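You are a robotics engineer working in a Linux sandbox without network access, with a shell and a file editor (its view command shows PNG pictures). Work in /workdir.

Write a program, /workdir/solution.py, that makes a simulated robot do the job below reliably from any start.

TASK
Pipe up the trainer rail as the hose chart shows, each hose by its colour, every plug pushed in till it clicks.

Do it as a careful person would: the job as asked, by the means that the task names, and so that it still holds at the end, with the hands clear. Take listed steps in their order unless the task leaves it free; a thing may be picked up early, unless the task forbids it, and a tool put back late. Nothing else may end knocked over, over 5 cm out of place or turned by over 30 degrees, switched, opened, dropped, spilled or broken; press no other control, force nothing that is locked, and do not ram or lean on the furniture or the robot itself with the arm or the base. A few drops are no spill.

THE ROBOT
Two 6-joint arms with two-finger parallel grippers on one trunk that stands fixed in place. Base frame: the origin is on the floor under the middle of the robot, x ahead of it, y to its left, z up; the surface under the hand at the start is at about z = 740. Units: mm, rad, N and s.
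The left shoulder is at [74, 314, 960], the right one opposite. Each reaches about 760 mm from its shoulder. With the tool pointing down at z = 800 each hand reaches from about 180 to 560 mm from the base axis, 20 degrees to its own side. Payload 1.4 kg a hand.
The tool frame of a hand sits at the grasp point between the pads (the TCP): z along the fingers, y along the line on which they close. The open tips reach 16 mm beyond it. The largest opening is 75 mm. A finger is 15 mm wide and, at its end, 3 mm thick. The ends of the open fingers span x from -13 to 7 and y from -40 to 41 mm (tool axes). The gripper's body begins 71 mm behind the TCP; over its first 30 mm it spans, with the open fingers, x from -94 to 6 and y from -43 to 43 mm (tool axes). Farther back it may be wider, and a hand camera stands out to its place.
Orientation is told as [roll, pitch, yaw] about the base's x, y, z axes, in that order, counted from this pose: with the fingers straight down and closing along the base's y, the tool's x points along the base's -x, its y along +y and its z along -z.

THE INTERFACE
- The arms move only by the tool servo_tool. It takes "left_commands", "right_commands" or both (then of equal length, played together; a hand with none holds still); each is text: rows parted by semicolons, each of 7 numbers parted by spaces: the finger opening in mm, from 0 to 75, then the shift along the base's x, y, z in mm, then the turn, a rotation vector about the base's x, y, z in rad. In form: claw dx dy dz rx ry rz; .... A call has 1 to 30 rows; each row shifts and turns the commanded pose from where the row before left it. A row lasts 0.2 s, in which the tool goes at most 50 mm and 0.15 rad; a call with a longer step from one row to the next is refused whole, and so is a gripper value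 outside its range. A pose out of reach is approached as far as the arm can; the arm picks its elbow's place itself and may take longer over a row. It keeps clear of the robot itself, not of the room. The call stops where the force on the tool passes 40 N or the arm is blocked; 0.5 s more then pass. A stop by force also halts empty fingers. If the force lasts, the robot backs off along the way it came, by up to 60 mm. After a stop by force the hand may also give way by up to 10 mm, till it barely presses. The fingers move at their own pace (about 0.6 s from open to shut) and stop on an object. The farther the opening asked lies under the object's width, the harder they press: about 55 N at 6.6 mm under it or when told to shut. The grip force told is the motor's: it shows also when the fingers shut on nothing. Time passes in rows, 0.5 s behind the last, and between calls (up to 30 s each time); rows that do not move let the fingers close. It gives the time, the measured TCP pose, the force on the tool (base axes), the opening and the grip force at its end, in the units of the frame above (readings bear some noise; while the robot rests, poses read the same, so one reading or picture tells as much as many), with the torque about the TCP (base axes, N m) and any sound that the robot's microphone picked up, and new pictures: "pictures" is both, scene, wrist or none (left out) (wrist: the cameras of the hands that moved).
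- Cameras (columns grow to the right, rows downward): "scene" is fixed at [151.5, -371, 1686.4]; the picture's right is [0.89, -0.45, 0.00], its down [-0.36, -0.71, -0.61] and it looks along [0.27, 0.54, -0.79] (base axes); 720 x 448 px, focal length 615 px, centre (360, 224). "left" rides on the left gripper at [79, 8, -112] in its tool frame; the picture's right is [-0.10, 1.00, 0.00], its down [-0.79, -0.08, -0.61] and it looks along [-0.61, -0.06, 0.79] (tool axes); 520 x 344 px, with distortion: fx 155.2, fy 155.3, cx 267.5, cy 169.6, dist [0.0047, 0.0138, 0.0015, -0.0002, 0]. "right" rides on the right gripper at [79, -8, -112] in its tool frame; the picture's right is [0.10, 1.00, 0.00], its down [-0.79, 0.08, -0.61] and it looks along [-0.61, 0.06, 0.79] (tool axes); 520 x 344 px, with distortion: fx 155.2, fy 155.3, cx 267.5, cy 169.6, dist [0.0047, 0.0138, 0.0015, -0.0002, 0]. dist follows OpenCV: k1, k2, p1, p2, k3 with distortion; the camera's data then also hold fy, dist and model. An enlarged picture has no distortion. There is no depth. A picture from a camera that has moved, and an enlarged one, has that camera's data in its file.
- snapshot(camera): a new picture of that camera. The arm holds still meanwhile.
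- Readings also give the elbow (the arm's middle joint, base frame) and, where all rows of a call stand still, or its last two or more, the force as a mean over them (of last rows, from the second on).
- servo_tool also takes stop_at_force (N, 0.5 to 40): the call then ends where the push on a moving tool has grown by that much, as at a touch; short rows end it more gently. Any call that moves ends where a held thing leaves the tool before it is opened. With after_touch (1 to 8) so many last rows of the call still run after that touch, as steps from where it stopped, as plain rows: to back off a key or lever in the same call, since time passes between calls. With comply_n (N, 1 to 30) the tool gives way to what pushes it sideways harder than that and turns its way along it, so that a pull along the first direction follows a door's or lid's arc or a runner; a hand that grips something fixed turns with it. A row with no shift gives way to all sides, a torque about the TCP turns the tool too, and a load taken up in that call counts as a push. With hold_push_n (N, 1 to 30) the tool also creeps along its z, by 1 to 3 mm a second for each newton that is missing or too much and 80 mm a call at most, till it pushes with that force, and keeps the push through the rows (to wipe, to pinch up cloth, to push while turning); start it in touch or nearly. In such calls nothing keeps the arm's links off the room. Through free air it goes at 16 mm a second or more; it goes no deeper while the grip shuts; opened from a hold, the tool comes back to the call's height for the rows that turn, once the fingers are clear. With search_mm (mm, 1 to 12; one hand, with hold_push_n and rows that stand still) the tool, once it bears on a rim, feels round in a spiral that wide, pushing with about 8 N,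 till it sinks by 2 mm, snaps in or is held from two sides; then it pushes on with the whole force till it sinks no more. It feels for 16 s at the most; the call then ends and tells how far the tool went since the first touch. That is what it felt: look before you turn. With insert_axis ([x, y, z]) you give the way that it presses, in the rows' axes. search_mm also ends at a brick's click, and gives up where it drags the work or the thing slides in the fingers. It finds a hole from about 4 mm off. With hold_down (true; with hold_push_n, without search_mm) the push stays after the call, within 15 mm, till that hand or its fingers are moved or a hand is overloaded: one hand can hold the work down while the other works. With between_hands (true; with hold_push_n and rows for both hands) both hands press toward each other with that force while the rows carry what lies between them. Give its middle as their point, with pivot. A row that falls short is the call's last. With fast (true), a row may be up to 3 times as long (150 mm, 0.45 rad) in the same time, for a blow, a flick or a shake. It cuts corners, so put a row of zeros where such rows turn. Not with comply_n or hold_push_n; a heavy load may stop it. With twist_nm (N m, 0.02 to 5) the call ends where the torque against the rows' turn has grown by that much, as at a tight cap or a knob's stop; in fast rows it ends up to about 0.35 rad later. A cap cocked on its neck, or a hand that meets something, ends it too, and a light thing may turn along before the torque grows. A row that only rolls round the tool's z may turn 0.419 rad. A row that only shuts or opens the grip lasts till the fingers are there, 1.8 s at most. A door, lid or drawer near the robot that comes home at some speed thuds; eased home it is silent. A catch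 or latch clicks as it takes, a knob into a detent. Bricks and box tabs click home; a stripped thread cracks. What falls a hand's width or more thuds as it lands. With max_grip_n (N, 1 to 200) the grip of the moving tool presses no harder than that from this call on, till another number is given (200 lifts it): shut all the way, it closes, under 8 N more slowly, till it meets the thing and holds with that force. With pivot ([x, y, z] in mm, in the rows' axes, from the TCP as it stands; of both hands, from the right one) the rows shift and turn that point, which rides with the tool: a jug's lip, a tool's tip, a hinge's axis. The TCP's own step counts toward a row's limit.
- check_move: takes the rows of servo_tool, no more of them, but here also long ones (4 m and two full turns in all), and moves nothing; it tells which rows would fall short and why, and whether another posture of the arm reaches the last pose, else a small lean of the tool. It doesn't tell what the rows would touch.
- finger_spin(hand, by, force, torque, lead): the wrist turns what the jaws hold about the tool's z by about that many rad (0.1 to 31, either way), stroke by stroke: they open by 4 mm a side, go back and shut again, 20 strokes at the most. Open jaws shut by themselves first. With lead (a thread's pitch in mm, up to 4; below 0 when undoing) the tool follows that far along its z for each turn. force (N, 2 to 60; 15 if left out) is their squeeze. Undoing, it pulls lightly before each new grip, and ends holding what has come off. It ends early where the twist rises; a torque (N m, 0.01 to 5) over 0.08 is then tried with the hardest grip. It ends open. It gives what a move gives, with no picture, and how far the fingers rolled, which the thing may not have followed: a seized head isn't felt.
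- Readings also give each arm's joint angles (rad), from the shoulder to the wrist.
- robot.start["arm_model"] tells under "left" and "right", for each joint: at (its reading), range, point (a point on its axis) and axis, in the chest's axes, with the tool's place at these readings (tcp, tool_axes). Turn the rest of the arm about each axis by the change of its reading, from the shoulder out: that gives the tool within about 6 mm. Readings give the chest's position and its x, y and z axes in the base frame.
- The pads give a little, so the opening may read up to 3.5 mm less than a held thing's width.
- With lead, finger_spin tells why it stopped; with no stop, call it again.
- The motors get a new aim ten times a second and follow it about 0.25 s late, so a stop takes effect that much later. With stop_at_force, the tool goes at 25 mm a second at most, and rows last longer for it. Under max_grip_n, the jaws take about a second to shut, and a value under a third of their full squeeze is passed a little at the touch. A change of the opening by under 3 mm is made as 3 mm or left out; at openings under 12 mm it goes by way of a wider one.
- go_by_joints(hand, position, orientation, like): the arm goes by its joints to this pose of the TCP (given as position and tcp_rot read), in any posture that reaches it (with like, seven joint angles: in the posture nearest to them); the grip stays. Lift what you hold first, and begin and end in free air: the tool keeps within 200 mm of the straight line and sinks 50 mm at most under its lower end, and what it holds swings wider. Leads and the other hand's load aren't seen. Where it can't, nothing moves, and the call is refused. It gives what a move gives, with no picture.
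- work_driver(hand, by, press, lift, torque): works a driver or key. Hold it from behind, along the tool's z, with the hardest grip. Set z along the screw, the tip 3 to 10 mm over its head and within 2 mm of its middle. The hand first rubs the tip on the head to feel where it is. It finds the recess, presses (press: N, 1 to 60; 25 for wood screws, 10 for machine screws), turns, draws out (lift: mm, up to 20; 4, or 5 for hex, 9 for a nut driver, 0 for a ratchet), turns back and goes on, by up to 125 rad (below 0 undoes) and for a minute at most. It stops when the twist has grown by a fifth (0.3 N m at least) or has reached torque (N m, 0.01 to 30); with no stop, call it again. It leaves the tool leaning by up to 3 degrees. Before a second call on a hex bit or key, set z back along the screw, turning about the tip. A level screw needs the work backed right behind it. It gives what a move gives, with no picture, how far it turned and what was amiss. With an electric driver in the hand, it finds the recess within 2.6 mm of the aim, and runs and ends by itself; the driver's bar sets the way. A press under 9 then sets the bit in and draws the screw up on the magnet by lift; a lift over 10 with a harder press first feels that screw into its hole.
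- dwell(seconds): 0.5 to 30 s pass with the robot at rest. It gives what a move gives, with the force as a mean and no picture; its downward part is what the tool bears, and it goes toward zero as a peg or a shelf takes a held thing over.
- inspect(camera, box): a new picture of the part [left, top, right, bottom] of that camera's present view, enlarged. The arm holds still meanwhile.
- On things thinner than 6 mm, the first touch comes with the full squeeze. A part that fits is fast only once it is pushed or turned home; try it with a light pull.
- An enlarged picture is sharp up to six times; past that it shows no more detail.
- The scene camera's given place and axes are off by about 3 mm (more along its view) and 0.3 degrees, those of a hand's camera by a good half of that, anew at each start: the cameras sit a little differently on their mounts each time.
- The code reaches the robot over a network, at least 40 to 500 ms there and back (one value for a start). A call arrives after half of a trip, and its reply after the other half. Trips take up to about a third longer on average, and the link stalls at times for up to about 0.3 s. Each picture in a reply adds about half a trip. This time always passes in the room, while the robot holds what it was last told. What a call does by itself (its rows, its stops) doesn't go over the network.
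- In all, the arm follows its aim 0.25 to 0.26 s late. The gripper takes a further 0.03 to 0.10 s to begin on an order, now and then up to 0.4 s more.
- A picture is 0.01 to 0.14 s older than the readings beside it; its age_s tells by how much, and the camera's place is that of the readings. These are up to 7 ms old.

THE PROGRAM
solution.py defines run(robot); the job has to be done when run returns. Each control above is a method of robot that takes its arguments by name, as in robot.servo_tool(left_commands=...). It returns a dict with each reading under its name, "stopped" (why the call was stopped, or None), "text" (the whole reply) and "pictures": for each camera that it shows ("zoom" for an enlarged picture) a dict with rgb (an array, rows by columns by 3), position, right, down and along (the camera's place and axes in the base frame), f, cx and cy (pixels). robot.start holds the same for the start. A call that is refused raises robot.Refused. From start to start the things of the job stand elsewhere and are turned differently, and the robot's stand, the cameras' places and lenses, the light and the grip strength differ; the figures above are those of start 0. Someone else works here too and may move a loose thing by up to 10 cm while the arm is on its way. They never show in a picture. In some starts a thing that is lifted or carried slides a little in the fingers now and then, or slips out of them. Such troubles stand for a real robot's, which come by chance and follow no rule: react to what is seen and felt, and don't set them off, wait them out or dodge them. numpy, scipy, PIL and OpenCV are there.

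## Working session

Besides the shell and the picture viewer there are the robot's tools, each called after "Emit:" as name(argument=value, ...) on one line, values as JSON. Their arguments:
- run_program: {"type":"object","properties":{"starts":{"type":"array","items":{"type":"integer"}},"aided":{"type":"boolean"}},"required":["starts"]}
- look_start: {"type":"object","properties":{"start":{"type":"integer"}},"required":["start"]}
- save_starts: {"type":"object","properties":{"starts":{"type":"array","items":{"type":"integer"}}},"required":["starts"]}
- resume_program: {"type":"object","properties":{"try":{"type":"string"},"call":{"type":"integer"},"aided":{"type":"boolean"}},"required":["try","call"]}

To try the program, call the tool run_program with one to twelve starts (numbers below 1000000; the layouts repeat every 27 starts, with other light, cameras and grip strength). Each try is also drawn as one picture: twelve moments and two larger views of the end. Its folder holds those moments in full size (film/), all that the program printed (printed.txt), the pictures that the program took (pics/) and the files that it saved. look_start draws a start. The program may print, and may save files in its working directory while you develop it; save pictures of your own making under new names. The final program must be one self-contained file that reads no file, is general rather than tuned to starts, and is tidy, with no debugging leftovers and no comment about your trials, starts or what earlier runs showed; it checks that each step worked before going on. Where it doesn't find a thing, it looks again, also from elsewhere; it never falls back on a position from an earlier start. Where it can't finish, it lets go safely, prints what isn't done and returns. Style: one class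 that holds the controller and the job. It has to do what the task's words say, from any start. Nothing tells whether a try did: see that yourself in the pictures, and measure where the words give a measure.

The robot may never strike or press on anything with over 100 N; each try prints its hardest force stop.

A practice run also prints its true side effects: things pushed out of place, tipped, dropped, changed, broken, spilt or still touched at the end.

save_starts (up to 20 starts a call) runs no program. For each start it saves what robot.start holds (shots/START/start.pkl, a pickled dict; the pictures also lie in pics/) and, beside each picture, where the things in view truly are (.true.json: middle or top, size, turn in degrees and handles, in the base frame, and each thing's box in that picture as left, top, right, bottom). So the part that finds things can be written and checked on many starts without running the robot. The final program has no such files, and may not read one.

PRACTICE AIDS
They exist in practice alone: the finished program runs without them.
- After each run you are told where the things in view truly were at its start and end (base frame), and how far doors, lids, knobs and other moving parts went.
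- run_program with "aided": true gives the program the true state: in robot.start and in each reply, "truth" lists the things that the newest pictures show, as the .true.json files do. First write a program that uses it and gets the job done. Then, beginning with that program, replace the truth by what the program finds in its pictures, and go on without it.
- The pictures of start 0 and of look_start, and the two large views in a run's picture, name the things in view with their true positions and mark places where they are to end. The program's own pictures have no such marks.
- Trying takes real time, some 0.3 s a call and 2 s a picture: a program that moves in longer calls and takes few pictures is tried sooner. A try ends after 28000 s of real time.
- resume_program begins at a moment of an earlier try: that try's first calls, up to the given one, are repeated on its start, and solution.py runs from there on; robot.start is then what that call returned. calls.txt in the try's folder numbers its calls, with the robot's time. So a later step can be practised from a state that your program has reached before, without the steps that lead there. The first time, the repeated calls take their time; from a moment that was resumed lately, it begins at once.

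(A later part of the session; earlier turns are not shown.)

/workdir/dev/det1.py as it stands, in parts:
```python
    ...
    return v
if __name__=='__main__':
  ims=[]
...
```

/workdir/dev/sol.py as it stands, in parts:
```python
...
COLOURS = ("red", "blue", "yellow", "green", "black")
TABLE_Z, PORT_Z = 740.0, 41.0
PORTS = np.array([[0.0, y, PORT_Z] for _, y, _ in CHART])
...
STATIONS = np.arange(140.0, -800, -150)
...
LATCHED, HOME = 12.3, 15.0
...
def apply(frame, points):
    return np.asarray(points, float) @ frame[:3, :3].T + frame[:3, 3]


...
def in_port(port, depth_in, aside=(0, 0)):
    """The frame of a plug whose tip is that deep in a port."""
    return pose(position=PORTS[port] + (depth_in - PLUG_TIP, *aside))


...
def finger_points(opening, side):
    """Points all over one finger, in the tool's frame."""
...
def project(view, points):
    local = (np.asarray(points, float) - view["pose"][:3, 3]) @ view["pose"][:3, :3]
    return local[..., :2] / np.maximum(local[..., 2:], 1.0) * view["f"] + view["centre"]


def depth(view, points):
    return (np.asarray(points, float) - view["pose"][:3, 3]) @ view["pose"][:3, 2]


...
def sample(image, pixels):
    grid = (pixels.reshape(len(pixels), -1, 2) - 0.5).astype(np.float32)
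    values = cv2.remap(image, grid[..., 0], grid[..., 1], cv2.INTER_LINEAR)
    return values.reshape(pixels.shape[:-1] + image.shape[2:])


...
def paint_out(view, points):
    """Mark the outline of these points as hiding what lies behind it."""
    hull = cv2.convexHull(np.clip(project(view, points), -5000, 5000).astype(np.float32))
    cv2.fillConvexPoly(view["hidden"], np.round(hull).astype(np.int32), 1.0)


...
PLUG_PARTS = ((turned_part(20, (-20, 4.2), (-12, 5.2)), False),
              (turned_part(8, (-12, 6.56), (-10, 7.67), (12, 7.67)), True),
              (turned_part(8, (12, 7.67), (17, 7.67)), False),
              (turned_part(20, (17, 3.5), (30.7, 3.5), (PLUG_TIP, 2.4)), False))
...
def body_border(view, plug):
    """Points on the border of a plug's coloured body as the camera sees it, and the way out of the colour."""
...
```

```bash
        for k in (*range(4), *self.share(self.hand)):
            nudged = self.errors.copy()
            nudged[k] += 1e-4
            slopes[:, k] = gap_between(here, self.camera(read, nudged)) / 1e-4
        return slopes

    def learn(self, read, seen, information):
        """Update the errors from a camera pose that the rail's picture gave (an iterated Kalman step)."""
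        noise = np.linalg.inv(information + 1e-6 * np.eye(6)) + np.diag([0.15] * 3 + [0.0005] * 3) ** 2
        before = self.errors.copy()
        for _ in range(2):
            slopes = self.camera_slopes(read)
            gain = self.doubt @ slopes.T @ np.linalg.inv(slopes @ self.doubt @ slopes.T + noise)
            self.errors = before + gain @ (gap_between(self.camera(read), seen) + slopes @ (self.errors - before))
        self.doubt = self.doubt - gain @ slopes @ self.doubt
        self.doubt = (self.doubt + self.doubt.T) / 2

    def register(self, views, search=False):
        """Fit the camera to the rail in views taken from one place, and learn from it."""
        read, start = views[0]["read"], views[0]["pose"]
        slopes = self.camera_slopes(read)
        spread = slopes @ self.doubt @ slopes.T + np.diag([0.5] * 3 + [0.002] * 3) ** 2
        guesses = [start] + (guess_camera(views, spread) if search else [])
        fits = [fit_camera(views, guess, match_edges, spread, (3, 2, 1.2, 0.8, 0.8)) for guess in guesses]
        seen, information, misses = max(fits, key=lambda fit: (np.abs(fit[2]) < 0.6).sum())
        found = (np.abs(misses) < 0.6).sum() > max(60 if search else 30, 0.65 * len(misses))
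        if found:
            self.learn(read, seen, information)
            for view in views:
                view["pose"] = self.camera(view["read"])
        return found

    def calibrate(self):
        """Find the rail and learn this arm's errors by looking at it from several poses."""
        found = 0
        for stand in CALIBRATION:
            self.travel(self.in_base(*stand))
            middle = np.clip(self.tool()[1, 3], -500, -150)
            found += self.register([self.look([0, middle + aside, 50], 170) for aside in (-170, 170)], search=True)
            if found == 4:
                break
        return found >= 2

    def survey(self, viewpoint):
        """Look at each stretch of the table that may have changed, for plugs and for where hoses lie."""
        x, aside, z, pitch = viewpoint
        for station in STATIONS[::1 if self.hand == "left" else -1]:
            stand = pose(hand_turn(0, pitch), (x, station + aside, z))
            hands = [] if station in self.sightings else [hand for hand in HANDS if self.solve(hand, stand)[2]]
            if not hands:
                continue
            self.use(self.hand if self.hand in hands else hands[0])
            self.claw = OPEN
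            self.travel(stand)
            view = self.look([-140, station, 0], 260)
            self.register([view])
            self.sightings[station] = [plug for colour in COLOURS for plug in lying_plugs(view, colour)
                                       if abs(plug["frame"][1, 3] - station) < 125]
            strip = np.abs(MAP_Y[0, :, None] - STATIONS).argmin(1) == list(STATIONS).index(station)
            self.litter[:, strip] = hose_map(view, np.stack([MAP_X, MAP_Y, 0 * MAP_X + 4], -1)[:, strip])

    def forget(self, *ys):
        """Drop what is known of the table between these places along the rail."""
        for station in STATIONS[(STATIONS > min(ys) - 75) & (STATIONS < max(ys) + 75)]:
            self.sightings.pop(station, None)

    def open_ports(self, colour):
        return [port for port, (_, _, wanted) in enumerate(CHART) if wanted == colour and port not in self.filled]

    def loose_plugs(self):
        """For each colour, as many of its best sightings as it has ports to fill."""
        plugs = []
        for colour in COLOURS:
            seen = [plug for found in self.sightings.values() for plug in found if plug["colour"] == colour]
            plugs += apart(seen, lambda plug: (plug["score"], plug["frame"]))[:len(self.open_ports(colour))]
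        return plugs

    def depth_in(self, port):
        """How deep a plug of the right colour sits in this port, seen from where the hand is; None if there is none."""
        views = [self.look(PORTS[port] - 15 * X, width) for width in (110, 260)]
        self.register(views)
        starts = [pose(position=-back * X) for back in (0, 4, 8, 12)]
        plug, share = refit_plug(views[0], CHART[port][2], in_port(port, HOME), (4, 0.3, 0.3, 0.4, 0.03, 0.03), starts)
        return plug[0, 3] + PLUG_TIP if share > 0.35 else None

    # ------------------------------------------------------------ choosing what to do

    def clutter(self, plug, first, last, half=18):
        """The share of a strip along a plug that other hoses and plugs take up."""
        along, aside = np.mgrid[first:last, -half:half + 1]
        cells = map_cells(apply(plug["frame"], np.stack([along, aside, 0 * along], -1)))
        found = self.litter[cells[..., 0], cells[..., 1]]
        return np.mean((found >= 0) & ((found != COLOURS.index(plug["colour"])) | (np.abs(aside) > 12)))

    def grasps(self, plug, places, ways):
        """Ways to take a plug, each with its cost."""
        for along, backward, hand, pitch in itertools.product(places, ways, HANDS, PITCHES):
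            tool = grasp_pose(plug["frame"], pitch, along, backward)
            side = apply(self.rail(), tool[:3, 3])[1] * (1 if hand == "left" else -1)
            failures = sum(1 + (hand == other["hand"]) + (pitch == other["pitch"]) + 2 * (along == other["along"])
                           for other in self.setbacks if other["plug"]["colour"] == plug["colour"]
                           and np.linalg.norm(other["plug"]["frame"][:3, 3] - plug["frame"][:3, 3]) < 25)
            cost = (150 * self.clutter(plug, along - 12, along + 9) + 0.3 * abs(along) + 20 * abs(pitch - PITCHES[0])
                    + 0.05 * max(0, 50 - side) + 6 * failures)
            yield dict(plug=plug, hand=hand, pitch=pitch, along=along, backward=backward, cost=cost)

    def is_possible(self, job, *ends):
        """Whether the job's hand can take its plug and bring it to these frames."""
        frame = job["plug"]["frame"]
        tools = [grasp_pose(end, job["pitch"], job["along"], job["backward"]) for end in (frame, *ends)]
        return self.can_take(job["hand"], *tools, shifted(tools[0], Z * (CARRY_Z - PLUG_RADIUS)))

    def fittings(self, plug, plugs):
        """Ways to take a plug straight to a port, each with its cost."""
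        others = [other for other in plugs if other is not plug]
        twins = [other["frame"][1, 3] for other in others if other["colour"] == plug["colour"]]
        ports = self.open_ports(plug["colour"])
        for port in ports:
            cost = 60 * max([shadow_of(port, other["frame"][:3, 3]) for other in others], default=0)
            if len(ports) == 2:
                on_left = all(plug["frame"][1, 3] > y for y in twins)
                leads = on_left == (PORTS[port, 1] > plug["frame"][1, 3])
                cost += 8 + 14 * (on_left != (port == ports[0])) + 7 * (not leads)
            for job in self.grasps(plug, (0, -4), (False,)):
                failures = sum(other.get("port") == port and other["hand"] == job["hand"] for other in self.setbacks)
                yield dict(job, port=port, cost=job["cost"] + cost + 8 * failures)

    def first_fitting(self, jobs):
        """The cheapest of these ways into a port that the arms can do."""
        return next((job for job in sorted(jobs, key=lambda job: job["cost"])
                     if self.is_possible(job, in_port(job["port"], HOME))), None)

    def free_spot(self, job):
        """Where the job's hand can lay its plug so that it lies free and is more easily brought to its port."""
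        plug, spots = job["plug"], []
        ports = [port for port, (_, _, colour) in enumerate(CHART) if colour == plug["colour"]]
        fixed = [PORTS[port] for port in ports if port in self.filled]
        goal = np.mean([PORTS[port, 1] for port in self.open_ports(plug["colour"])])
        yaws = [0.0, 0.8, -0.8] if not job["backward"] else [2.4, -2.4, 1.9, -1.9, 1.4, -1.4]
        for x, y, yaw in itertools.product(range(-180, -70, 25), plug["frame"][1, 3] + np.arange(-240, 241, 20), yaws):
            spot = lying(x, y, yaw)
            shift = np.linalg.norm(spot[:3, 3] - plug["frame"][:3, 3])
            if -860 < y < 220 and all(np.linalg.norm(spot[:3, 3] - end) < HOSE_SPAN for end in fixed):
                cost = (200 * self.clutter(dict(plug, frame=spot), -25, 36, 26) + 15 * abs(yaw)
                        + 30 * max(shadow_of(port, spot[:3, 3]) for port in range(len(PORTS)))
                        + 0.08 * abs(y - goal) + 0.03 * shift + 0.05 * abs(x + 140))
                spots.append((cost, len(spots), spot))
        for _, _, spot in sorted(spots)[:400]:
            tool = grasp_pose(spot, job["pitch"], job["along"], job["backward"])
            if self.can_take(job["hand"], tool, shifted(tool, Z * (CARRY_Z - PLUG_RADIUS))):
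                return spot
        return None

    def next_job(self, plugs):
        """The best plug to fit now or, where none is good, the plug to lay elsewhere first."""
        fittings = [self.first_fitting(self.fittings(plug, plugs)) for plug in plugs]
        best = min(filter(None, fittings), key=lambda job: job["cost"], default=None)
        if best and best["cost"] < EASY:
            return best
        shifts = []
        for plug, fitting in zip(plugs, fittings):
            in_the_way = max(shadow_of(port, plug["frame"][:3, 3]) for port in range(len(PORTS))
                             if port not in self.filled and len(plugs) > 1 or port in self.open_ports(plug["colour"]))
            if fitting is None or in_the_way > 0.3 or self.clutter(plug, -12, 9) > 0.08 or fitting["cost"] > 2 * EASY:
                laid = sum("spot" in job and job["plug"]["colour"] == plug["colour"] for job in self.shifts)
                shifts += [dict(job, cost=job["cost"] + EASY + 10 * laid + 10 * job["backward"])
                           for job in self.grasps(plug, (0, -4, 13, -24, -38), (False, True))]
        for job in sorted(shifts, key=lambda job: job["cost"]):
            if best and best["cost"] < job["cost"]:
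                break
            if self.is_possible(job):
                spot = self.free_spot(job)
                if spot is not None:
                    return dict(job, spot=spot)
        return best

    # ------------------------------------------------------------ handling a plug

    def pick(self, job):
        """Look at the job's plug from close by and take it. False if it isn't there or isn't in the fingers."""
        plug, way = job["plug"], (job["pitch"], job["along"], job["backward"])
        frame, self.claw = plug["frame"], AJAR
        for _ in range(3):
            hover = shifted(grasp_pose(frame, *way), Z * HOVER)
            if not self.travel(hover):
                return False
            self.settle(hover, 2.5)
            self.register([self.look(frame[:3, 3] + 30 * Z, 300)])
            seen = [other["frame"] for other in lying_plugs(self.look(frame[:3, 3], 130), plug["colour"])]
            found = min(seen, key=lambda other: np.linalg.norm(gap_between(frame, other)[:3]), default=None)
            if found is None or np.linalg.norm(gap_between(frame, found)[:3]) > 40:
                return False
            change, frame = gap_between(frame, found), found
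            if np.linalg.norm(change[:3]) < 10 and abs(change[5]) < 0.15:
                break
            if not self.is_possible(dict(job, plug=dict(plug, frame=frame))):
                return False
        grasp = grasp_pose(frame, *way)
        lowered = shifted(grasp, -Z * min(4, max(0, frame[2, 3] - PLUG_RADIUS) + 1))
        if not self.move(shifted(lowered, 22 * Z), lowered, pace=14):
            return False
        gap = self.grip(SHUT)
        between = np.linalg.inv(self.tool()) @ frame
        between[1, 3] = 0
        between[:3, :3] = between[:3, :3] @ turn(-Z * np.arctan2(between[1, 0], abs(between[1, 1])) * np.sign(between[1, 1]))
        self.held = dict(colour=plug["colour"], frame=between, gap=gap)
        return 12.5 < gap < 16.5 if abs(job["along"]) < 5 and "port" in job else gap > 2.5

    def holding(self, frame):
        """The tool's pose that puts the held plug at this frame."""
        return frame @ np.linalg.inv(self.held["frame"])

    def has_plug(self):
        return self.reading[self.hand + "_finger_gap"] > 0.5 * self.held["gap"]

    def carry(self, end, draw_back=0.0):
        start = self.tool() @ self.held["frame"]
        free, lifted, over, end = map(self.holding, carry_path(start, end, draw_back))
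        self.trim = np.zeros(3)
        return (self.move(free, lifted, pace=20) and self.has_plug() and self.move(over, pace=25) and self.has_plug()
                and self.move(end, pace=20) and self.has_plug())

    def let_go(self):
        self.grip(AJAR + 3)
        self.held, self.trim = None, np.zeros(3)
        tool = self.tool()
        self.move(shifted(tool, 25 * Z), shifted(tool, 50 * Z - 10 * X), pace=20)

    def watch(self, port, thorough=False):
        """Look at the held plug before its port. Gives its tip's place from the port's mouth, or None if it isn't seen."""
        views = [self.look(PORTS[port] - 15 * X, width) for width in ((130, 330) if thorough else (170,))]
        self.register(views)
        tool, spread = self.tool(), (2.5, 0.7, 2, 0.02, 0.12, 0.03)
        plug, share = refit_plug(views[0], self.held["colour"], tool @ self.held["frame"], spread, [np.eye(4)], True)
        if share < 0.75:
            starts = [pose(turn(Y * tilt), (along, 0, up)) for along in (-6, 0, 6) for up in (-3, 0, 3) for tilt in (-0.2, 0, 0.2)]
            plug, share = refit_plug(views[0], self.held["colour"], tool @ self.held["frame"], spread, starts, True)
        if share < 0.45 or not self.has_plug():
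            return None
        self.held["frame"] = np.linalg.inv(tool) @ plug
        return apply(plug, PLUG_TIP * X) - PORTS[port]

    def pressing(self, port, depth_in, forces):
        """Commanded poses under which the soft arm pushes the plug's tip, that deep in a port, with these forces."""
        angles, wanted, _ = self.solve(self.hand, self.holding(in_port(port, depth_in)))
        tool, axes, points = self.chain(self.hand, angles)
        to_read = np.linalg.inv(self.correction(self.hand, angles))
        torques = np.cross(axes, apply(to_read, PORTS[port] + X * depth_in) - points) @ to_read[:3, :3] / 1000
        rest = np.linalg.inv(tool) @ shifted(wanted, self.trim)
        return [self.chain(self.hand, angles + torques @ force / STIFFNESS)[0] @ rest for force in forces]

    def peck(self, port):
        """Bring the tip from just before the port onto it and press lightly, so that it enters if it meets the hole."""
        before = self.aim_for(self.holding(in_port(port, -4)))
        near = self.rows_through([self.aim[self.hand], before], 8) + [np.zeros(6)]
        onto = self.pressing(port, 6, np.outer((0, 2.5, 5, 5, 2.5, 0), X))
        self.servo(near + self.rows_through([before, onto[0]], 4) + self.rows_through(onto, 40))

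    def push(self, port, force, rocking=0.0):
        """Press the entered plug home, easing off within the call. True if it clicks."""
        profile = np.r_[np.linspace(0, 1, 8), [1] * (8 if rocking else 2), np.linspace(1, 0, 8)[1:]]
        rock = np.r_[[0] * 8, np.sin(np.arange(1, 9) * np.pi / 4), [0] * 7][:len(profile)]
        forces = np.outer(profile, (force, 0, 1.5)) + np.outer(rock * rocking, Z)
        heard = len(self.sounds)
        self.servo(self.rows_through([self.aim[self.hand], *self.pressing(port, 12, forces)], 45))
        return "snap" in self.sounds[heard:]

    def grip_serves(self, port):
        """Whether the plug sits in the fingers so that it can be pushed home."""
        along, _, up = apply(np.linalg.inv(self.held["frame"]), (-1, 0, 11))
        return -10 < along < 4.5 and abs(up) < 4.5 and self.solve(self.hand, self.holding(in_port(port, HOME)))[2]

    def seat(self, port):
        """Feel the held plug into a port and push it till it clicks."""
        pushes = list(PUSHES)
        tip = self.watch(port, thorough=True)
        for attempt in range(MAX_PECKS):
            if tip is None or not pushes or not self.grip_serves(port):
                break
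            if tip[0] > 3 and np.hypot(*tip[1:]) < 3:
                if self.push(port, *pushes.pop(0)):
                    return True
            elif tip[0] < -6:
                self.move(self.holding(in_port(port, -5)), pace=10)
            else:
                self.trim[1:] = np.clip(self.trim[1:] - 0.7 * tip[1:], -12, 12)
                self.peck(port)
            tip = self.watch(port)
        return False

    def lay_down(self, job):
        """Put the held plug on the table at a free spot near by, or right under the hand, and let go."""
        if self.has_plug():
            frame = self.tool() @ self.held["frame"]
            spot = self.free_spot(dict(job, plug=dict(job["plug"], frame=frame)))
            self.carry(lying(min(frame[0, 3], -100), frame[1, 3], heading(frame)) if spot is None else spot)
        self.let_go()

    def fit(self, job):
        """Take a plug to its port and seat it. True once it is seen to sit there."""
        port = job["port"]
        if not self.carry(in_port(port, -16), 40 * (self.clutter(job["plug"], 10, 34, 10) > 0.05)) or not self.seat(port):
            if self.has_plug() and (self.tool() @ self.held["frame"])[0, 3] > -PLUG_TIP - 10:
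                self.move(self.holding(in_port(port, -25)), pace=10)
            self.lay_down(job)
            return False
        self.filled.add(port)
        self.let_go()
        return self.confirm(port)

    def confirm(self, port):
        """Check from above that a port's plug is home; if it stands out, take it again and push."""
        for _ in range(3):
            depth_in = self.depth_in(port)
            if depth_in is None:
                break
            if depth_in > LATCHED:
                return True
            frame = in_port(port, depth_in)
            self.move(shifted(grasp_pose(frame, PITCHES[0], -2), 22 * Z), grasp_pose(frame, PITCHES[0], -2), pace=14)
            gap = self.grip(SHUT)
            self.held = dict(colour=CHART[port][2], frame=np.linalg.inv(self.tool()) @ frame, gap=gap)
            self.seat(port)
            self.let_go()
        self.filled.discard(port)
        return False

    def do(self, job, plugs):
        """Carry out one job and forget the stretch of table that it may have changed."""
        self.use(job["hand"])
        places = [plug["frame"][1, 3] for plug in plugs if plug["colour"] == job["plug"]["colour"]]
        places += [PORTS[port, 1] for port, (_, _, colour) in enumerate(CHART) if colour == job["plug"]["colour"]]
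        if not self.pick(job):
            done = False
            self.let_go()
        elif "port" in job:
            done = self.fit(job)
        else:
            places.append(job["spot"][1, 3])
            self.shifts.append(job)
            done = self.carry(job["spot"], 40 * (self.clutter(job["plug"], job["along"], 34, 10) > 0.05))
            self.let_go() if done else self.lay_down(job)
        if not done:
            self.setbacks.append(job)
        self.forget(min(places) - 60, max(places) + 60)

    # ------------------------------------------------------------ the job

    def pipe_up(self):
        viewpoints = itertools.cycle(VIEWPOINTS)
        viewpoint, in_vain = next(viewpoints), 0
        for _ in range(MAX_JOBS):
            if len(self.filled) == len(PORTS) or in_vain > len(VIEWPOINTS):
                break
            self.survey(viewpoint)
            plugs = self.loose_plugs()
            job = self.next_job(plugs)
            if job is None:
                viewpoint, in_vain = next(viewpoints), in_vain + 1
                self.sightings.clear()
            else:
                self.do(job, plugs)

    def run(self):
        self.park()
        for hand in HANDS[::-1]:
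            self.use(hand)
            if not self.calibrate():
                print("Not done: the rail was not found.")
                return
        self.pipe_up()
        self.park()
        for port, (name, _, colour) in enumerate(CHART):
            if port not in self.filled:
                print("Not done: the %s hose is not in %s." % (colour, name))


def run(robot):
    HoseFitter(robot).run()
E
python3 - <<'E'
s=open('sol.py').read()
def rep(a,b):
    global s
    assert s.count(a)==1,a
    s=s.replace(a,b)
rep('''OPEN, AJAR, SHUT = 75.0, 27.0, 0.0
''','''OPEN, AJAR, SHUT = 75.0, 27.0, 0.0
TRUNK_RADIUS = 130.0
PITCHES = (0.5, 0.62, 0.38, 0.72)
PUSHES = ((20, 0), (21, 0), (21, 4), (23, 0), (23, 4))
EASY, MAX_PECKS, MAX_JOBS = 30.0, 18, 60

# Poses of the left hand (x, y, z in the base frame, yaw, pitch) from which it learns its errors.
CALIBRATION = ((330, 150, 950, 0, 0.5), (360, 60, 900, -0.4, 0.35), (370, 330, 880, -0.5, 0.5),
               (380, 150, 860, 0.4, 0.6), (340, 100, 900, 0, 0.4), (350, 230, 920, -0.3, 0.5), (320, 50, 870, 0.2, 0.5))
''')
rep('''def heading(frame):''','''def squared_up(axes):
    """The rotation nearest to these three rounded axes."""
    u, _, vt = np.linalg.svd(np.array(axes, float).T)
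    return u @ vt


def heading(frame):''')
rep('''def likeness(view,''','''def table_colour(view):
    """The colour of the bare table in this view; None if too little of it shows."""
    points = np.stack([MAP_X, MAP_Y, 0 * MAP_X], -1)[::4, ::4].reshape(-1, 3)
    pixels = project(view, points[on_table(points) & (points[:, 0] > -235) & (depth(view, points) > 30)])
    pixels = pixels[in_picture(view, pixels)]
    if len(pixels) < 60:
        return None
    colours = sample(view["soft"], pixels)
    level = colours.min(1)
    return np.median(colours[level >= np.percentile(level, 45)], 0)


def hose_map(view, points):
    """For each point of the table, the index of the colour that lies on it, or -1."""
    pixels = project(view, points)
    tints = np.array([sample(tint(view, colour), pixels) for colour in COLOURS])
    return np.where((tints.max(0) > 0.5) & (sample(view["hidden"], pixels) == 0) & on_table(points), tints.argmax(0), -1)


def likeness(view,''')
rep('''        self.setbacks = []
''','''        self.setbacks, self.shifts = [], []
''')
open('sol.py','w').write(s)
E
cat > tail.py <<'E'


import pickle, time, copy, os, traceback
np.set_printoptions(suppress=True, linewidth=200)
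R1 = lambda a, n=1: np.round(a, n).tolist()
def place(F): return '(%.0f %.0f %.0f a%.0f)' % (*F[:3, 3], np.degrees(heading(F)))
_refit, _fitcam = refit_plug, fit_camera
LAST = {}
def refit_plug(*a, **k):
    r = _refit(*a, **k); LAST['fit'] = r; return r
def fit_camera(*a, **k):
    r = _fitcam(*a, **k); LAST['cam'] = r; return r
class Counter:
    def __init__(s, robot): s.r = robot; s.n = 0; s.start = robot.start; s.Refused = robot.Refused
    def __getattr__(s, k):
        f = getattr(s.r, k)
        def g(**kw):
            s.n += 1; return f(**kw)
        return g
class Dev(HoseFitter):
    SKIP = ('robot', 'views', 'states', 'lens', 'arms', 'reading', 'logf', 'tag')
    def __init__(self, robot, resume=None):
        robot = Counter(robot); self.views = []; self.states = []; self.logf = open('log.txt', 'w'); self.tag = ''
        if resume:
            D = pickle.load(open('/workdir/runs/%s/views.pkl' % resume, 'rb'))
            st = min(D['states'], key=lambda s: abs(s['reading']['clock'] - robot.start['clock']))
            self.__dict__.update(D['fixed']); self.__dict__.update(st); self.robot = robot; robot.n = st['calls']
        else: super().__init__(robot)
    def note(self, *w, loud=False):
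        line = ' '.join(map(str, ('[%d %.0fs]' % (self.robot.n, self.reading['clock']),) + w))
        print(line, file=self.logf, flush=True)
        if loud: print(line)
    def save(self):
        st = copy.deepcopy({k: v for k, v in self.__dict__.items() if k not in self.SKIP}); st['litter'] = st['litter'].astype(np.int8)
        st['reading'] = {k: v for k, v in self.reading.items() if k not in ('pictures', 'arm_model')}; st['calls'] = self.robot.n
        self.states.append(st)
    def dump(self):
        pickle.dump(dict(states=self.states, fixed=dict(lens=self.lens, arms=self.arms), views=self.views), open('views.pkl', 'wb'))
    def servo(self, steps):
        ok = super().servo(steps); r = self.reading
        lag = gap_between(self.aim[self.hand], self.read_tool(self.hand))[:3]
        if not ok or r.get('heard') or np.linalg.norm(lag) > 9:
            extra = [l[:170] for l in r['text'].split('\n') if not l.startswith(('left_', 'right_', 'chest', 'clock', 'left joints', 'right joints'))]
            self.note('  servo', self.tag, 'lag', R1(lag, 0), 'F', r[self.hand + '_wrist_force'], extra)
        return ok
    def look(self, point, width):
        v = super().look(point, width)
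        self.last = len(self.views)
        self.views.append(dict(call=self.robot.n, tag=self.tag, hand=self.hand, tool=self.tool(), gap=self.reading[self.hand + '_finger_gap'], filled=set(self.filled), held=copy.deepcopy(self.held),
                               png=cv2.imencode('.png', v['rgb'].astype(np.uint8))[1], **{k: v[k] for k in ('pose', 'f', 'centre', 'table', 'read')}))
        return v
    def register(self, views, search=False):
        a = views[0]['pose']; ok = super().register(views, search); m = LAST['cam'][2]; d = gap_between(a, views[0]['pose'])
        for k, v in enumerate(views): self.views[k - len(views)]['pose'] = v['pose']
        self.reg = 'reg%s %d/%d d%.1f' % ('' if ok else ' FAIL', (np.abs(m) < .6).sum(), len(m), np.linalg.norm(d[:3]))
        if search: self.note(self.hand, self.reg)
        return ok
    def survey(self, viewpoint):
        self.save(); self.note('--- state', len(self.states) - 1); self.tag = 'survey'; super().survey(viewpoint)
    def next_job(self, plugs):
        t = time.process_time(); job = super().next_job(plugs); self.save()
        self.note('plugs', ' '.join('%s%s%.2f' % (p['colour'][:3], place(p['frame']), p['score']) for p in plugs), 'missing', 10 - len(self.filled) - len(plugs))
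        if job: self.note('JOB', job['plug']['colour'], place(job['plug']['frame']), job['hand'], 'P', job['pitch'], 'along', job['along'], 'back' * job['backward'], '->', job['port'] if 'port' in job else place(job['spot']), 'cost %.0f' % job['cost'], 'cpu %.1f' % (time.process_time() - t))
        else: self.note('NO JOB')
        return job
    def pick(self, job):
        self.tag = 'pick'; ok = super().pick(job)
        self.note('  pick', ok, self.reg, 'gap', self.reading[self.hand + '_finger_gap'], 'tool', place(self.tool()), 'pad', self.held and R1(apply(np.linalg.inv(self.held['frame']), (-1, 0, 11))))
        return ok
    def carry(self, *a):
        self.tag = 'carry'; ok = super().carry(*a)
        if not ok: self.note('  carry FAILED gap', self.reading[self.hand + '_finger_gap'])
        return ok
    def watch(self, port, thorough=False):
        self.tag = 'watch'; tip = super().watch(port, thorough); G = self.held['frame']; self.views[-1 - thorough]['plug'] = LAST['fit'][0]
        self.note('  watch', None if tip is None else R1(tip), 'share %.2f' % LAST['fit'][1], self.reg, 'pad', R1(apply(np.linalg.inv(G), (-1, 0, 11))), 'P %.2f' % np.arctan2(G[2, 0], -G[0, 0]), 'trim', R1(self.trim))
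        return tip
    def peck(self, port): self.tag = 'peck'; super().peck(port)
    def push(self, port, *a):
        self.tag = 'push'; ok = super().push(port, *a); self.note('  push', a, ok, 'tip', R1(apply(self.tool() @ self.held['frame'], PLUG_TIP * X) - PORTS[port])); return ok
    def depth_in(self, port):
        self.tag = 'depth'; d = super().depth_in(port); self.views[-2]['plug'] = LAST['fit'][0]; self.note('  depth', port, d and round(d, 1), 'share %.2f' % LAST['fit'][1], self.reg); return d
    def do(self, job, plugs):
        n = len(self.setbacks); super().do(job, plugs)
        if len(self.setbacks) > n: self.note('  SETBACK')
def run(robot):
    s = Dev(robot, RESUME)
    try:
        if RESUME: s.pipe_up(); s.park()
        else: s.run()
    except Exception: print(traceback.format_exc()[-1500:])
    finally:
        s.note('filled', len(s.filled), 'setbacks', len(s.setbacks), 'shifts', len(s.shifts), 'sounds', s.sounds, 'cpu %.0f' % time.process_time(), loud=True); s.dump()
E
cat > mk.sh <<'E'
#!/bin/bash
cd /workdir; { cat dev/sol.py dev/tail.py; if [ -n "$1" ]; then echo "RESUME='$1'"; else echo "RESUME=None"; fi; [ -n "$2" ] && echo "$2"; } > solution.py; python3 -m py_compile solution.py
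E
chmod +x mk.sh; ./mk.sh "" "MAX_JOBS=3"; python3 -c "import sol"; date
```

```text
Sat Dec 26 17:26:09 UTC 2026
```

Emit:
run_program(starts=[4])

```text
start 4: the program ran to its end; ended at 139 s after 122 calls; force stops 0; side effects: none; picture: runs/021_start4/film.png
truly, at the start (base frame, mm): red hose middle [364.0, 77.0, 744.0]; red hose plug middle [440.0, 159.0, 748.0], turned -74.0 degrees; red hose plug middle [472.0, 47.0, 748.0], turned -74.0 degrees; blue hose middle [348.0, 461.0, 744.0]; blue hose plug middle [458.0, 476.0, 748.0], turned -113.0 degrees; blue hose plug middle [412.0, 370.0, 748.0], turned -113.0 degrees; yellow hose middle [325.0, 254.0, 744.0]; yellow hose plug middle [420.0, 312.0, 748.0], turned -90.0 degrees; yellow hose plug middle [420.0, 196.0, 748.0], turned -90.0 degrees; green hose middle [419.0, -154.0, 744.0]; green hose plug middle [497.0, -74.0, 748.0], turned -76.0 degrees; green hose plug middle [526.0, -187.0, 748.0], turned -75.0 degrees; black hose middle [371.0, -103.0, 746.0]; black hose plug middle [447.0, -21.0, 748.0], turned -73.0 degrees; black hose plug middle [478.0, -132.0, 748.0], turned -74.0 degrees
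truly, at the end (base frame, mm): red hose middle [437.0, 380.0, 766.0]; red hose plug middle [531.0, 430.0, 782.0], turned -90.0 degrees; red hose plug middle [531.0, 330.0, 782.0], turned -90.0 degrees; blue hose middle [348.0, 461.0, 744.0]; blue hose plug middle [458.0, 476.0, 748.0], turned -113.0 degrees; blue hose plug middle [412.0, 370.0, 748.0], turned -113.0 degrees; yellow hose middle [407.0, 98.0, 755.0]; yellow hose plug middle [418.0, 245.0, 748.0], turned -27.0 degrees; yellow hose plug middle [531.0, 30.0, 782.0], turned -90.0 degrees; green hose middle [419.0, -154.0, 744.0]; green hose plug middle [497.0, -74.0, 748.0], turned -76.0 degrees; green hose plug middle [526.0, -187.0, 748.0], turned -75.0 degrees; black hose middle [371.0, -103.0, 746.0]; black hose plug middle [447.0, -21.0, 748.0], turned -73.0 degrees; black hose plug middle [478.0, -132.0, 748.0], turned -74.0 degrees
Not done: the blue hose is not in valve A.
Not done: the yellow hose is not in valve B.
Not done: the blue hose is not in throttle 1 IN.
Not done: the green hose is not in throttle 1 OUT.
Not done: the black hose is not in throttle 2 OUT.
Not done: the green hose is not in cylinder REAR.
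Not done: the black hose is not in cylinder FRONT.
[122 139s] filled 3 setbacks 0 shifts 0 sounds snapsnapsnap cpu 7
```

```bash
cd /workdir; cat runs/021_start4/log.txt
```

```text
[5 5s] right reg 137/164 d66.4
[8 6s] right reg 289/302 d0.7
[11 9s] right reg 176/176 d1.2
[14 11s] right reg 277/277 d0.9
[18 17s] left reg 258/268 d11.8
[21 18s] left reg 377/377 d4.8
[24 21s] left reg 354/359 d3.9
[27 23s] left reg 389/390 d1.1
[27 23s] --- state 0
[42 42s] plugs red(-106 -274 5 a16)0.89 red(-76 -385 6 a16)0.86 blu(-89 49 5 a-23)0.90 blu(-134 -57 5 a-24)0.89 yel(-128 -118 8 a1)0.90 yel(-127 -233 6 a1)0.86 gre(-22 -619 6 a13)0.77 gre(-51 -506 6 a15)0.76 bla(-69 -563 6 a16)0.95 bla(-100 -453 6 a16)0.94 missing 0
[42 42s] JOB red (-106 -274 5 a16) left P 0.5 along 0  -> 0 cost 8 cpu 0.1
[49 51s]   pick True reg 236/252 d0.8 gap 14.3 tool (-112 -274 18 a-164) pad [1.5, -0.0, 1.9]
[54 57s]   watch [-15.6, 0.2, -0.2] share 0.96 reg 191/196 d0.4 pad [-0.2, 0.3, 1.8] P 0.51 trim [0.0, 0.0, 0.0]
[56 58s]   watch [-4.7, -0.3, 0.6] share 0.92 reg 53/54 d0.3 pad [-1.1, 0.7, 2.4] P 0.51 trim [0.0, 0.0, 0.0]
[58 61s]   watch [5.0, -0.0, -0.4] share 0.94 reg 38/38 d0.7 pad [-0.9, 0.7, 2.2] P 0.50 trim [0.0, 0.2, -0.4]
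[59 65s]   servo push lag [4.0, 0.0, -1.0] F [-0.2, -0.5, -1.5] ['heard: snap']
[59 65s]   push (20, 0) True tip [16.8, 0.7, 0.3]
[63 67s]   depth 0 15.2 share 0.96 reg 183/183 d1.6
[63 67s] --- state 2
[71 75s] plugs red(-138 -250 7 a-81)0.93 blu(-88 49 5 a-24)0.87 blu(-134 -57 5 a-23)0.58 yel(-128 -118 8 a0)0.87 yel(-126 -228 6 a-2)0.80 gre(-22 -619 6 a13)0.77 gre(-51 -506 7 a14)0.73 bla(-69 -563 6 a16)0.95 bla(-100 -452 6 a16)0.95 missing 0
[71 75s] JOB red (-138 -250 7 a-81) left P 0.5 along 0  -> 1 cost 7 cpu 0.1
[77 82s]   pick True reg 155/165 d0.7 gap 14.9 tool (-141 -246 18 a101) pad [0.0, -0.2, -1.1]
[82 88s]   watch [-14.5, 0.4, -0.6] share 0.60 reg 213/233 d1.0 pad [-2.4, 0.3, -1.4] P 0.66 trim [0.0, 0.0, 0.0]
[84 90s]   watch [-5.6, 0.2, -0.1] share 0.60 reg 109/122 d0.2 pad [-1.2, 0.2, -1.7] P 0.66 trim [0.0, 0.0, 0.0]
[86 92s]   watch [4.9, -0.3, -0.2] share 0.64 reg 90/98 d0.9 pad [-0.9, 0.1, -1.8] P 0.67 trim [0.0, -0.1, 0.1]
[87 97s]   push (20, 0) False tip [11.9, -1.1, 0.9]
[88 97s]   watch [10.0, 0.0, -0.2] share 0.70 reg 86/99 d0.8 pad [0.9, -0.1, -2.1] P 0.71 trim [0.0, -0.1, 0.1]
[89 101s]   servo push lag [3.0, 1.0, 0.0] F [0.6, 1.5, -0.3] ['heard: snap']
[89 101s]   push (21, 0) True tip [14.8, -0.3, 0.5]
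[93 104s]   depth 1 14.7 share 0.98 reg 252/264 d0.6
[93 104s] --- state 4
[99 110s] plugs blu(-136 -58 8 a-23)0.88 blu(-88 49 5 a-24)0.86 yel(-128 -118 7 a1)0.93 yel(-119 -227 5 a1)0.88 gre(-22 -619 6 a13)0.77 gre(-51 -506 7 a14)0.73 bla(-69 -563 6 a16)0.95 bla(-100 -452 6 a16)0.95 missing 0
[99 110s] JOB yellow (-119 -227 5 a1) left P 0.5 along 0  -> 6 cost 8 cpu 0.1
[105 116s]   pick True reg 179/205 d0.9 gap 14.1 tool (-126 -227 17 a180) pad [1.9, -0.0, 0.3]
[110 120s]   watch [-18.0, -1.6, -1.1] share 0.89 reg 242/257 d2.0 pad [1.1, 0.5, 0.8] P 0.52 trim [0.0, 0.0, 0.0]
[112 122s]   watch [-5.3, -0.9, -0.1] share 0.92 reg 109/110 d0.6 pad [1.2, 0.5, 0.7] P 0.52 trim [0.0, 0.0, 0.0]
[114 125s]   watch [4.0, -0.1, 0.2] share 0.94 reg 99/99 d1.7 pad [0.8, 0.2, 1.0] P 0.51 trim [0.0, 0.6, 0.1]
[115 129s]   push (20, 0) False tip [12.6, 1.9, 0.3]
[116 129s]   watch [10.8, -0.1, 0.1] share 0.91 reg 100/100 d1.9 pad [1.0, 0.4, 0.7] P 0.52 trim [0.0, 0.6, 0.1]
[117 133s]   servo push lag [3.0, -1.0, 0.0] F [1.2, -0.5, -1.6] ['heard: snap']
[117 133s]   push (21, 0) True tip [16.4, 1.6, 0.8]
[121 135s]   depth 6 14.7 share 0.97 reg 253/294 d0.7
[122 139s] filled 3 setbacks 0 shifts 0 sounds snapsnapsnap cpu 7
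```

View /workdir/runs/021_start4/film.png

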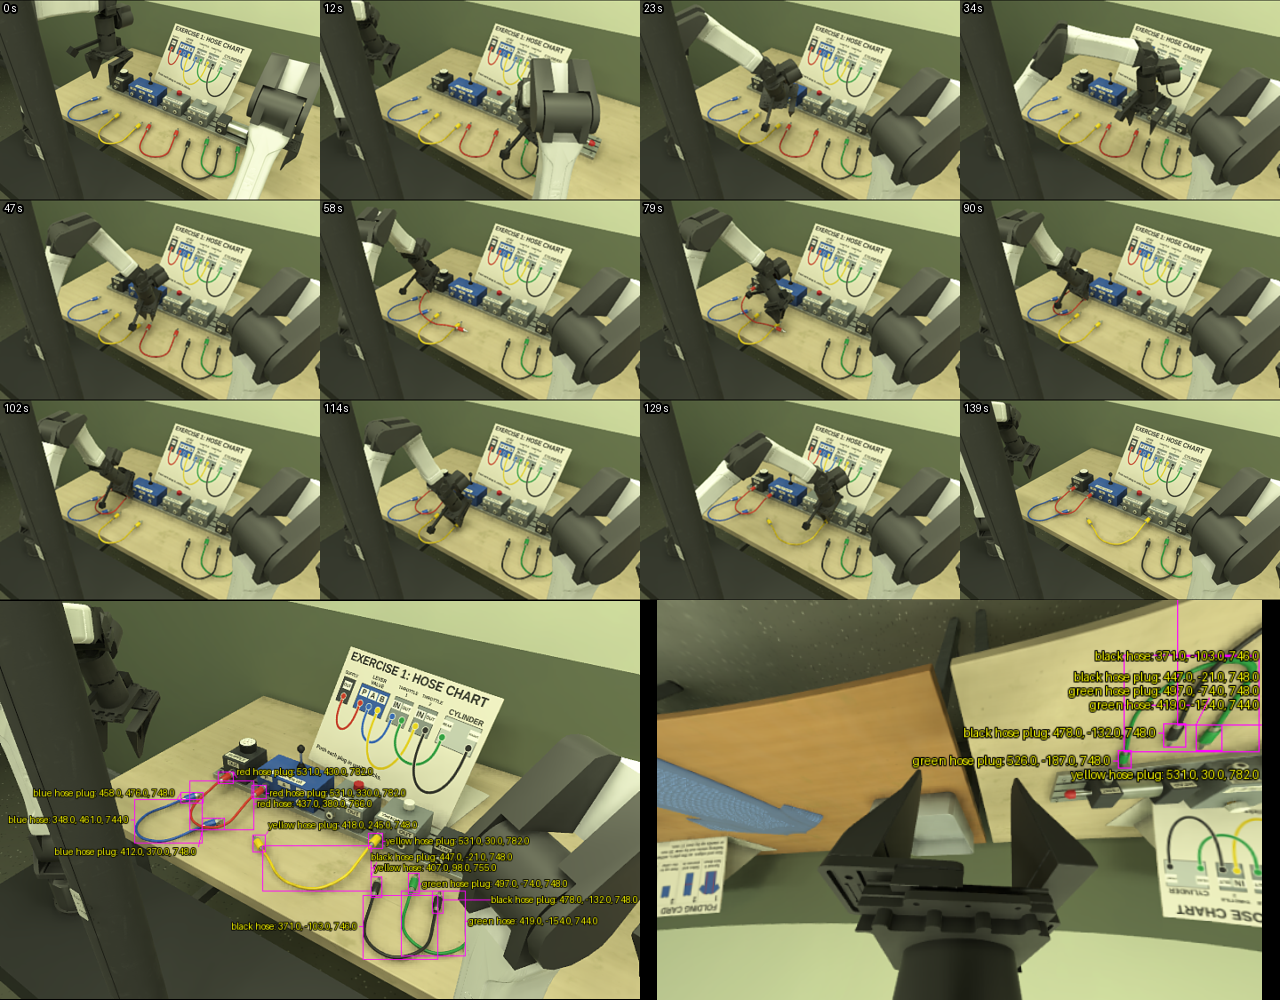

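```bash
cd /workdir/dev; sed -i 's/TABLE_Z, PORT_Z = 740.0, 41.0/TABLE_Z, PORT_Z = 740.0, 42.0/; s/^PUSHES = .*/PUSHES = ((21, 0), (21, 3), (22, 0), (23, 0), (23, 4))/' sol.py; ./mk.sh "" "MAX_JOBS=24"
cat > vw.py <<'E'
"""vw.py RUN map [states] | RUN calls a b c"""
import pickle,sys,glob
from sol import *
def loadv(v):
    v=dict(v); rgb=cv2.imdecode(v['png'],1).astype(np.float32); v['rgb']=rgb; v['soft']=cv2.GaussianBlur(rgb,(0,0),.7); v['tints']={}; v['hidden']=np.zeros(rgb.shape[:2],np.float32)
    v['grey']=v['soft'][...,:2].mean(2)
    for sd in (1,-1): paint_out(v,apply(v['tool'],finger_points(v['gap'],sd)))
    for plug in [in_port(p,HOME) for p in v['filled']]+([v['tool']@v['held']['frame']] if v['held'] else []):
        if depth(v,plug[:3,3])>60:
            for c,_ in PLUG_PARTS: paint_out(v,apply(plug,c*[1,1.2,1.2]))
    return v
def load(run):
    return pickle.load(open(glob.glob('/workdir/runs/%s*/views.pkl'%run)[0],'rb'))
def mosaic(D,call,sc=1.6):
    V={}
    for v in D['views']:
        if v['tag']=='survey' and v['call']<=call: V[np.abs(STATIONS-v['pose'][1,3]).argmin()]=v
    xs,ys=np.mgrid[50:-290:-sc,270:-890:-sc]; P=np.stack([xs,ys,0*xs+5],-1); out=np.zeros(xs.shape+(3,),np.uint8); k=np.abs(ys[0][:,None]-STATIONS).argmin(1)
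    for i,v in V.items():
        v=dict(v,rgb=cv2.imdecode(v['png'],1))
        if (k==i).any(): out[:,k==i]=sample(v['rgb'],project(v,P[:,k==i]))
    return np.ascontiguousarray(out)
def grid(ims,cols):
    ims=ims+[0*ims[0]]*(-len(ims)%cols); return np.vstack([np.hstack(ims[k:k+cols]) for k in range(0,len(ims),cols)])
def shot(v):
    v=loadv(v); im=np.ascontiguousarray(v['rgb'].astype(np.uint8))
    if 'plug' in v:
        pts,_=body_border(v,v['plug'])
        for p in project(v,apply(v['plug'],np.vstack([pts,[[32,0,0]]]))): cv2.circle(im,tuple(int(round(a-.5)) for a in p),0,(255,0,255),-1)
    im=np.ascontiguousarray(im[::-1,::-1]); cv2.putText(im,'%d %s'%(v['call'],v['tag']),(3,14),0,.5,(255,255,255)); return cv2.resize(im,(520,346))
if __name__=='__main__':
    D=load(sys.argv[1])
    if sys.argv[2]=='map':
        ks=list(map(int,sys.argv[3:])) or range(0,len(D['states'])-1,2); ims=[]
        for k in ks:
            st=D['states'][k+1]; im=mosaic(D,st['calls']); cv2.putText(im,'state %d call %d'%(k,st['calls']),(3,14),0,.5,(255,255,255)); ims.append(im)
        out=grid(ims,2)
    else:
        cs=list(map(int,sys.argv[3:]))
        out=grid([shot(min(D['views'],key=lambda v:abs(v['call']-c))) for c in cs],min(3,len(cs)))
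    cv2.imwrite('/workdir/dev/m.png',out[...,::-1])
E
```

```text
(no output)
```

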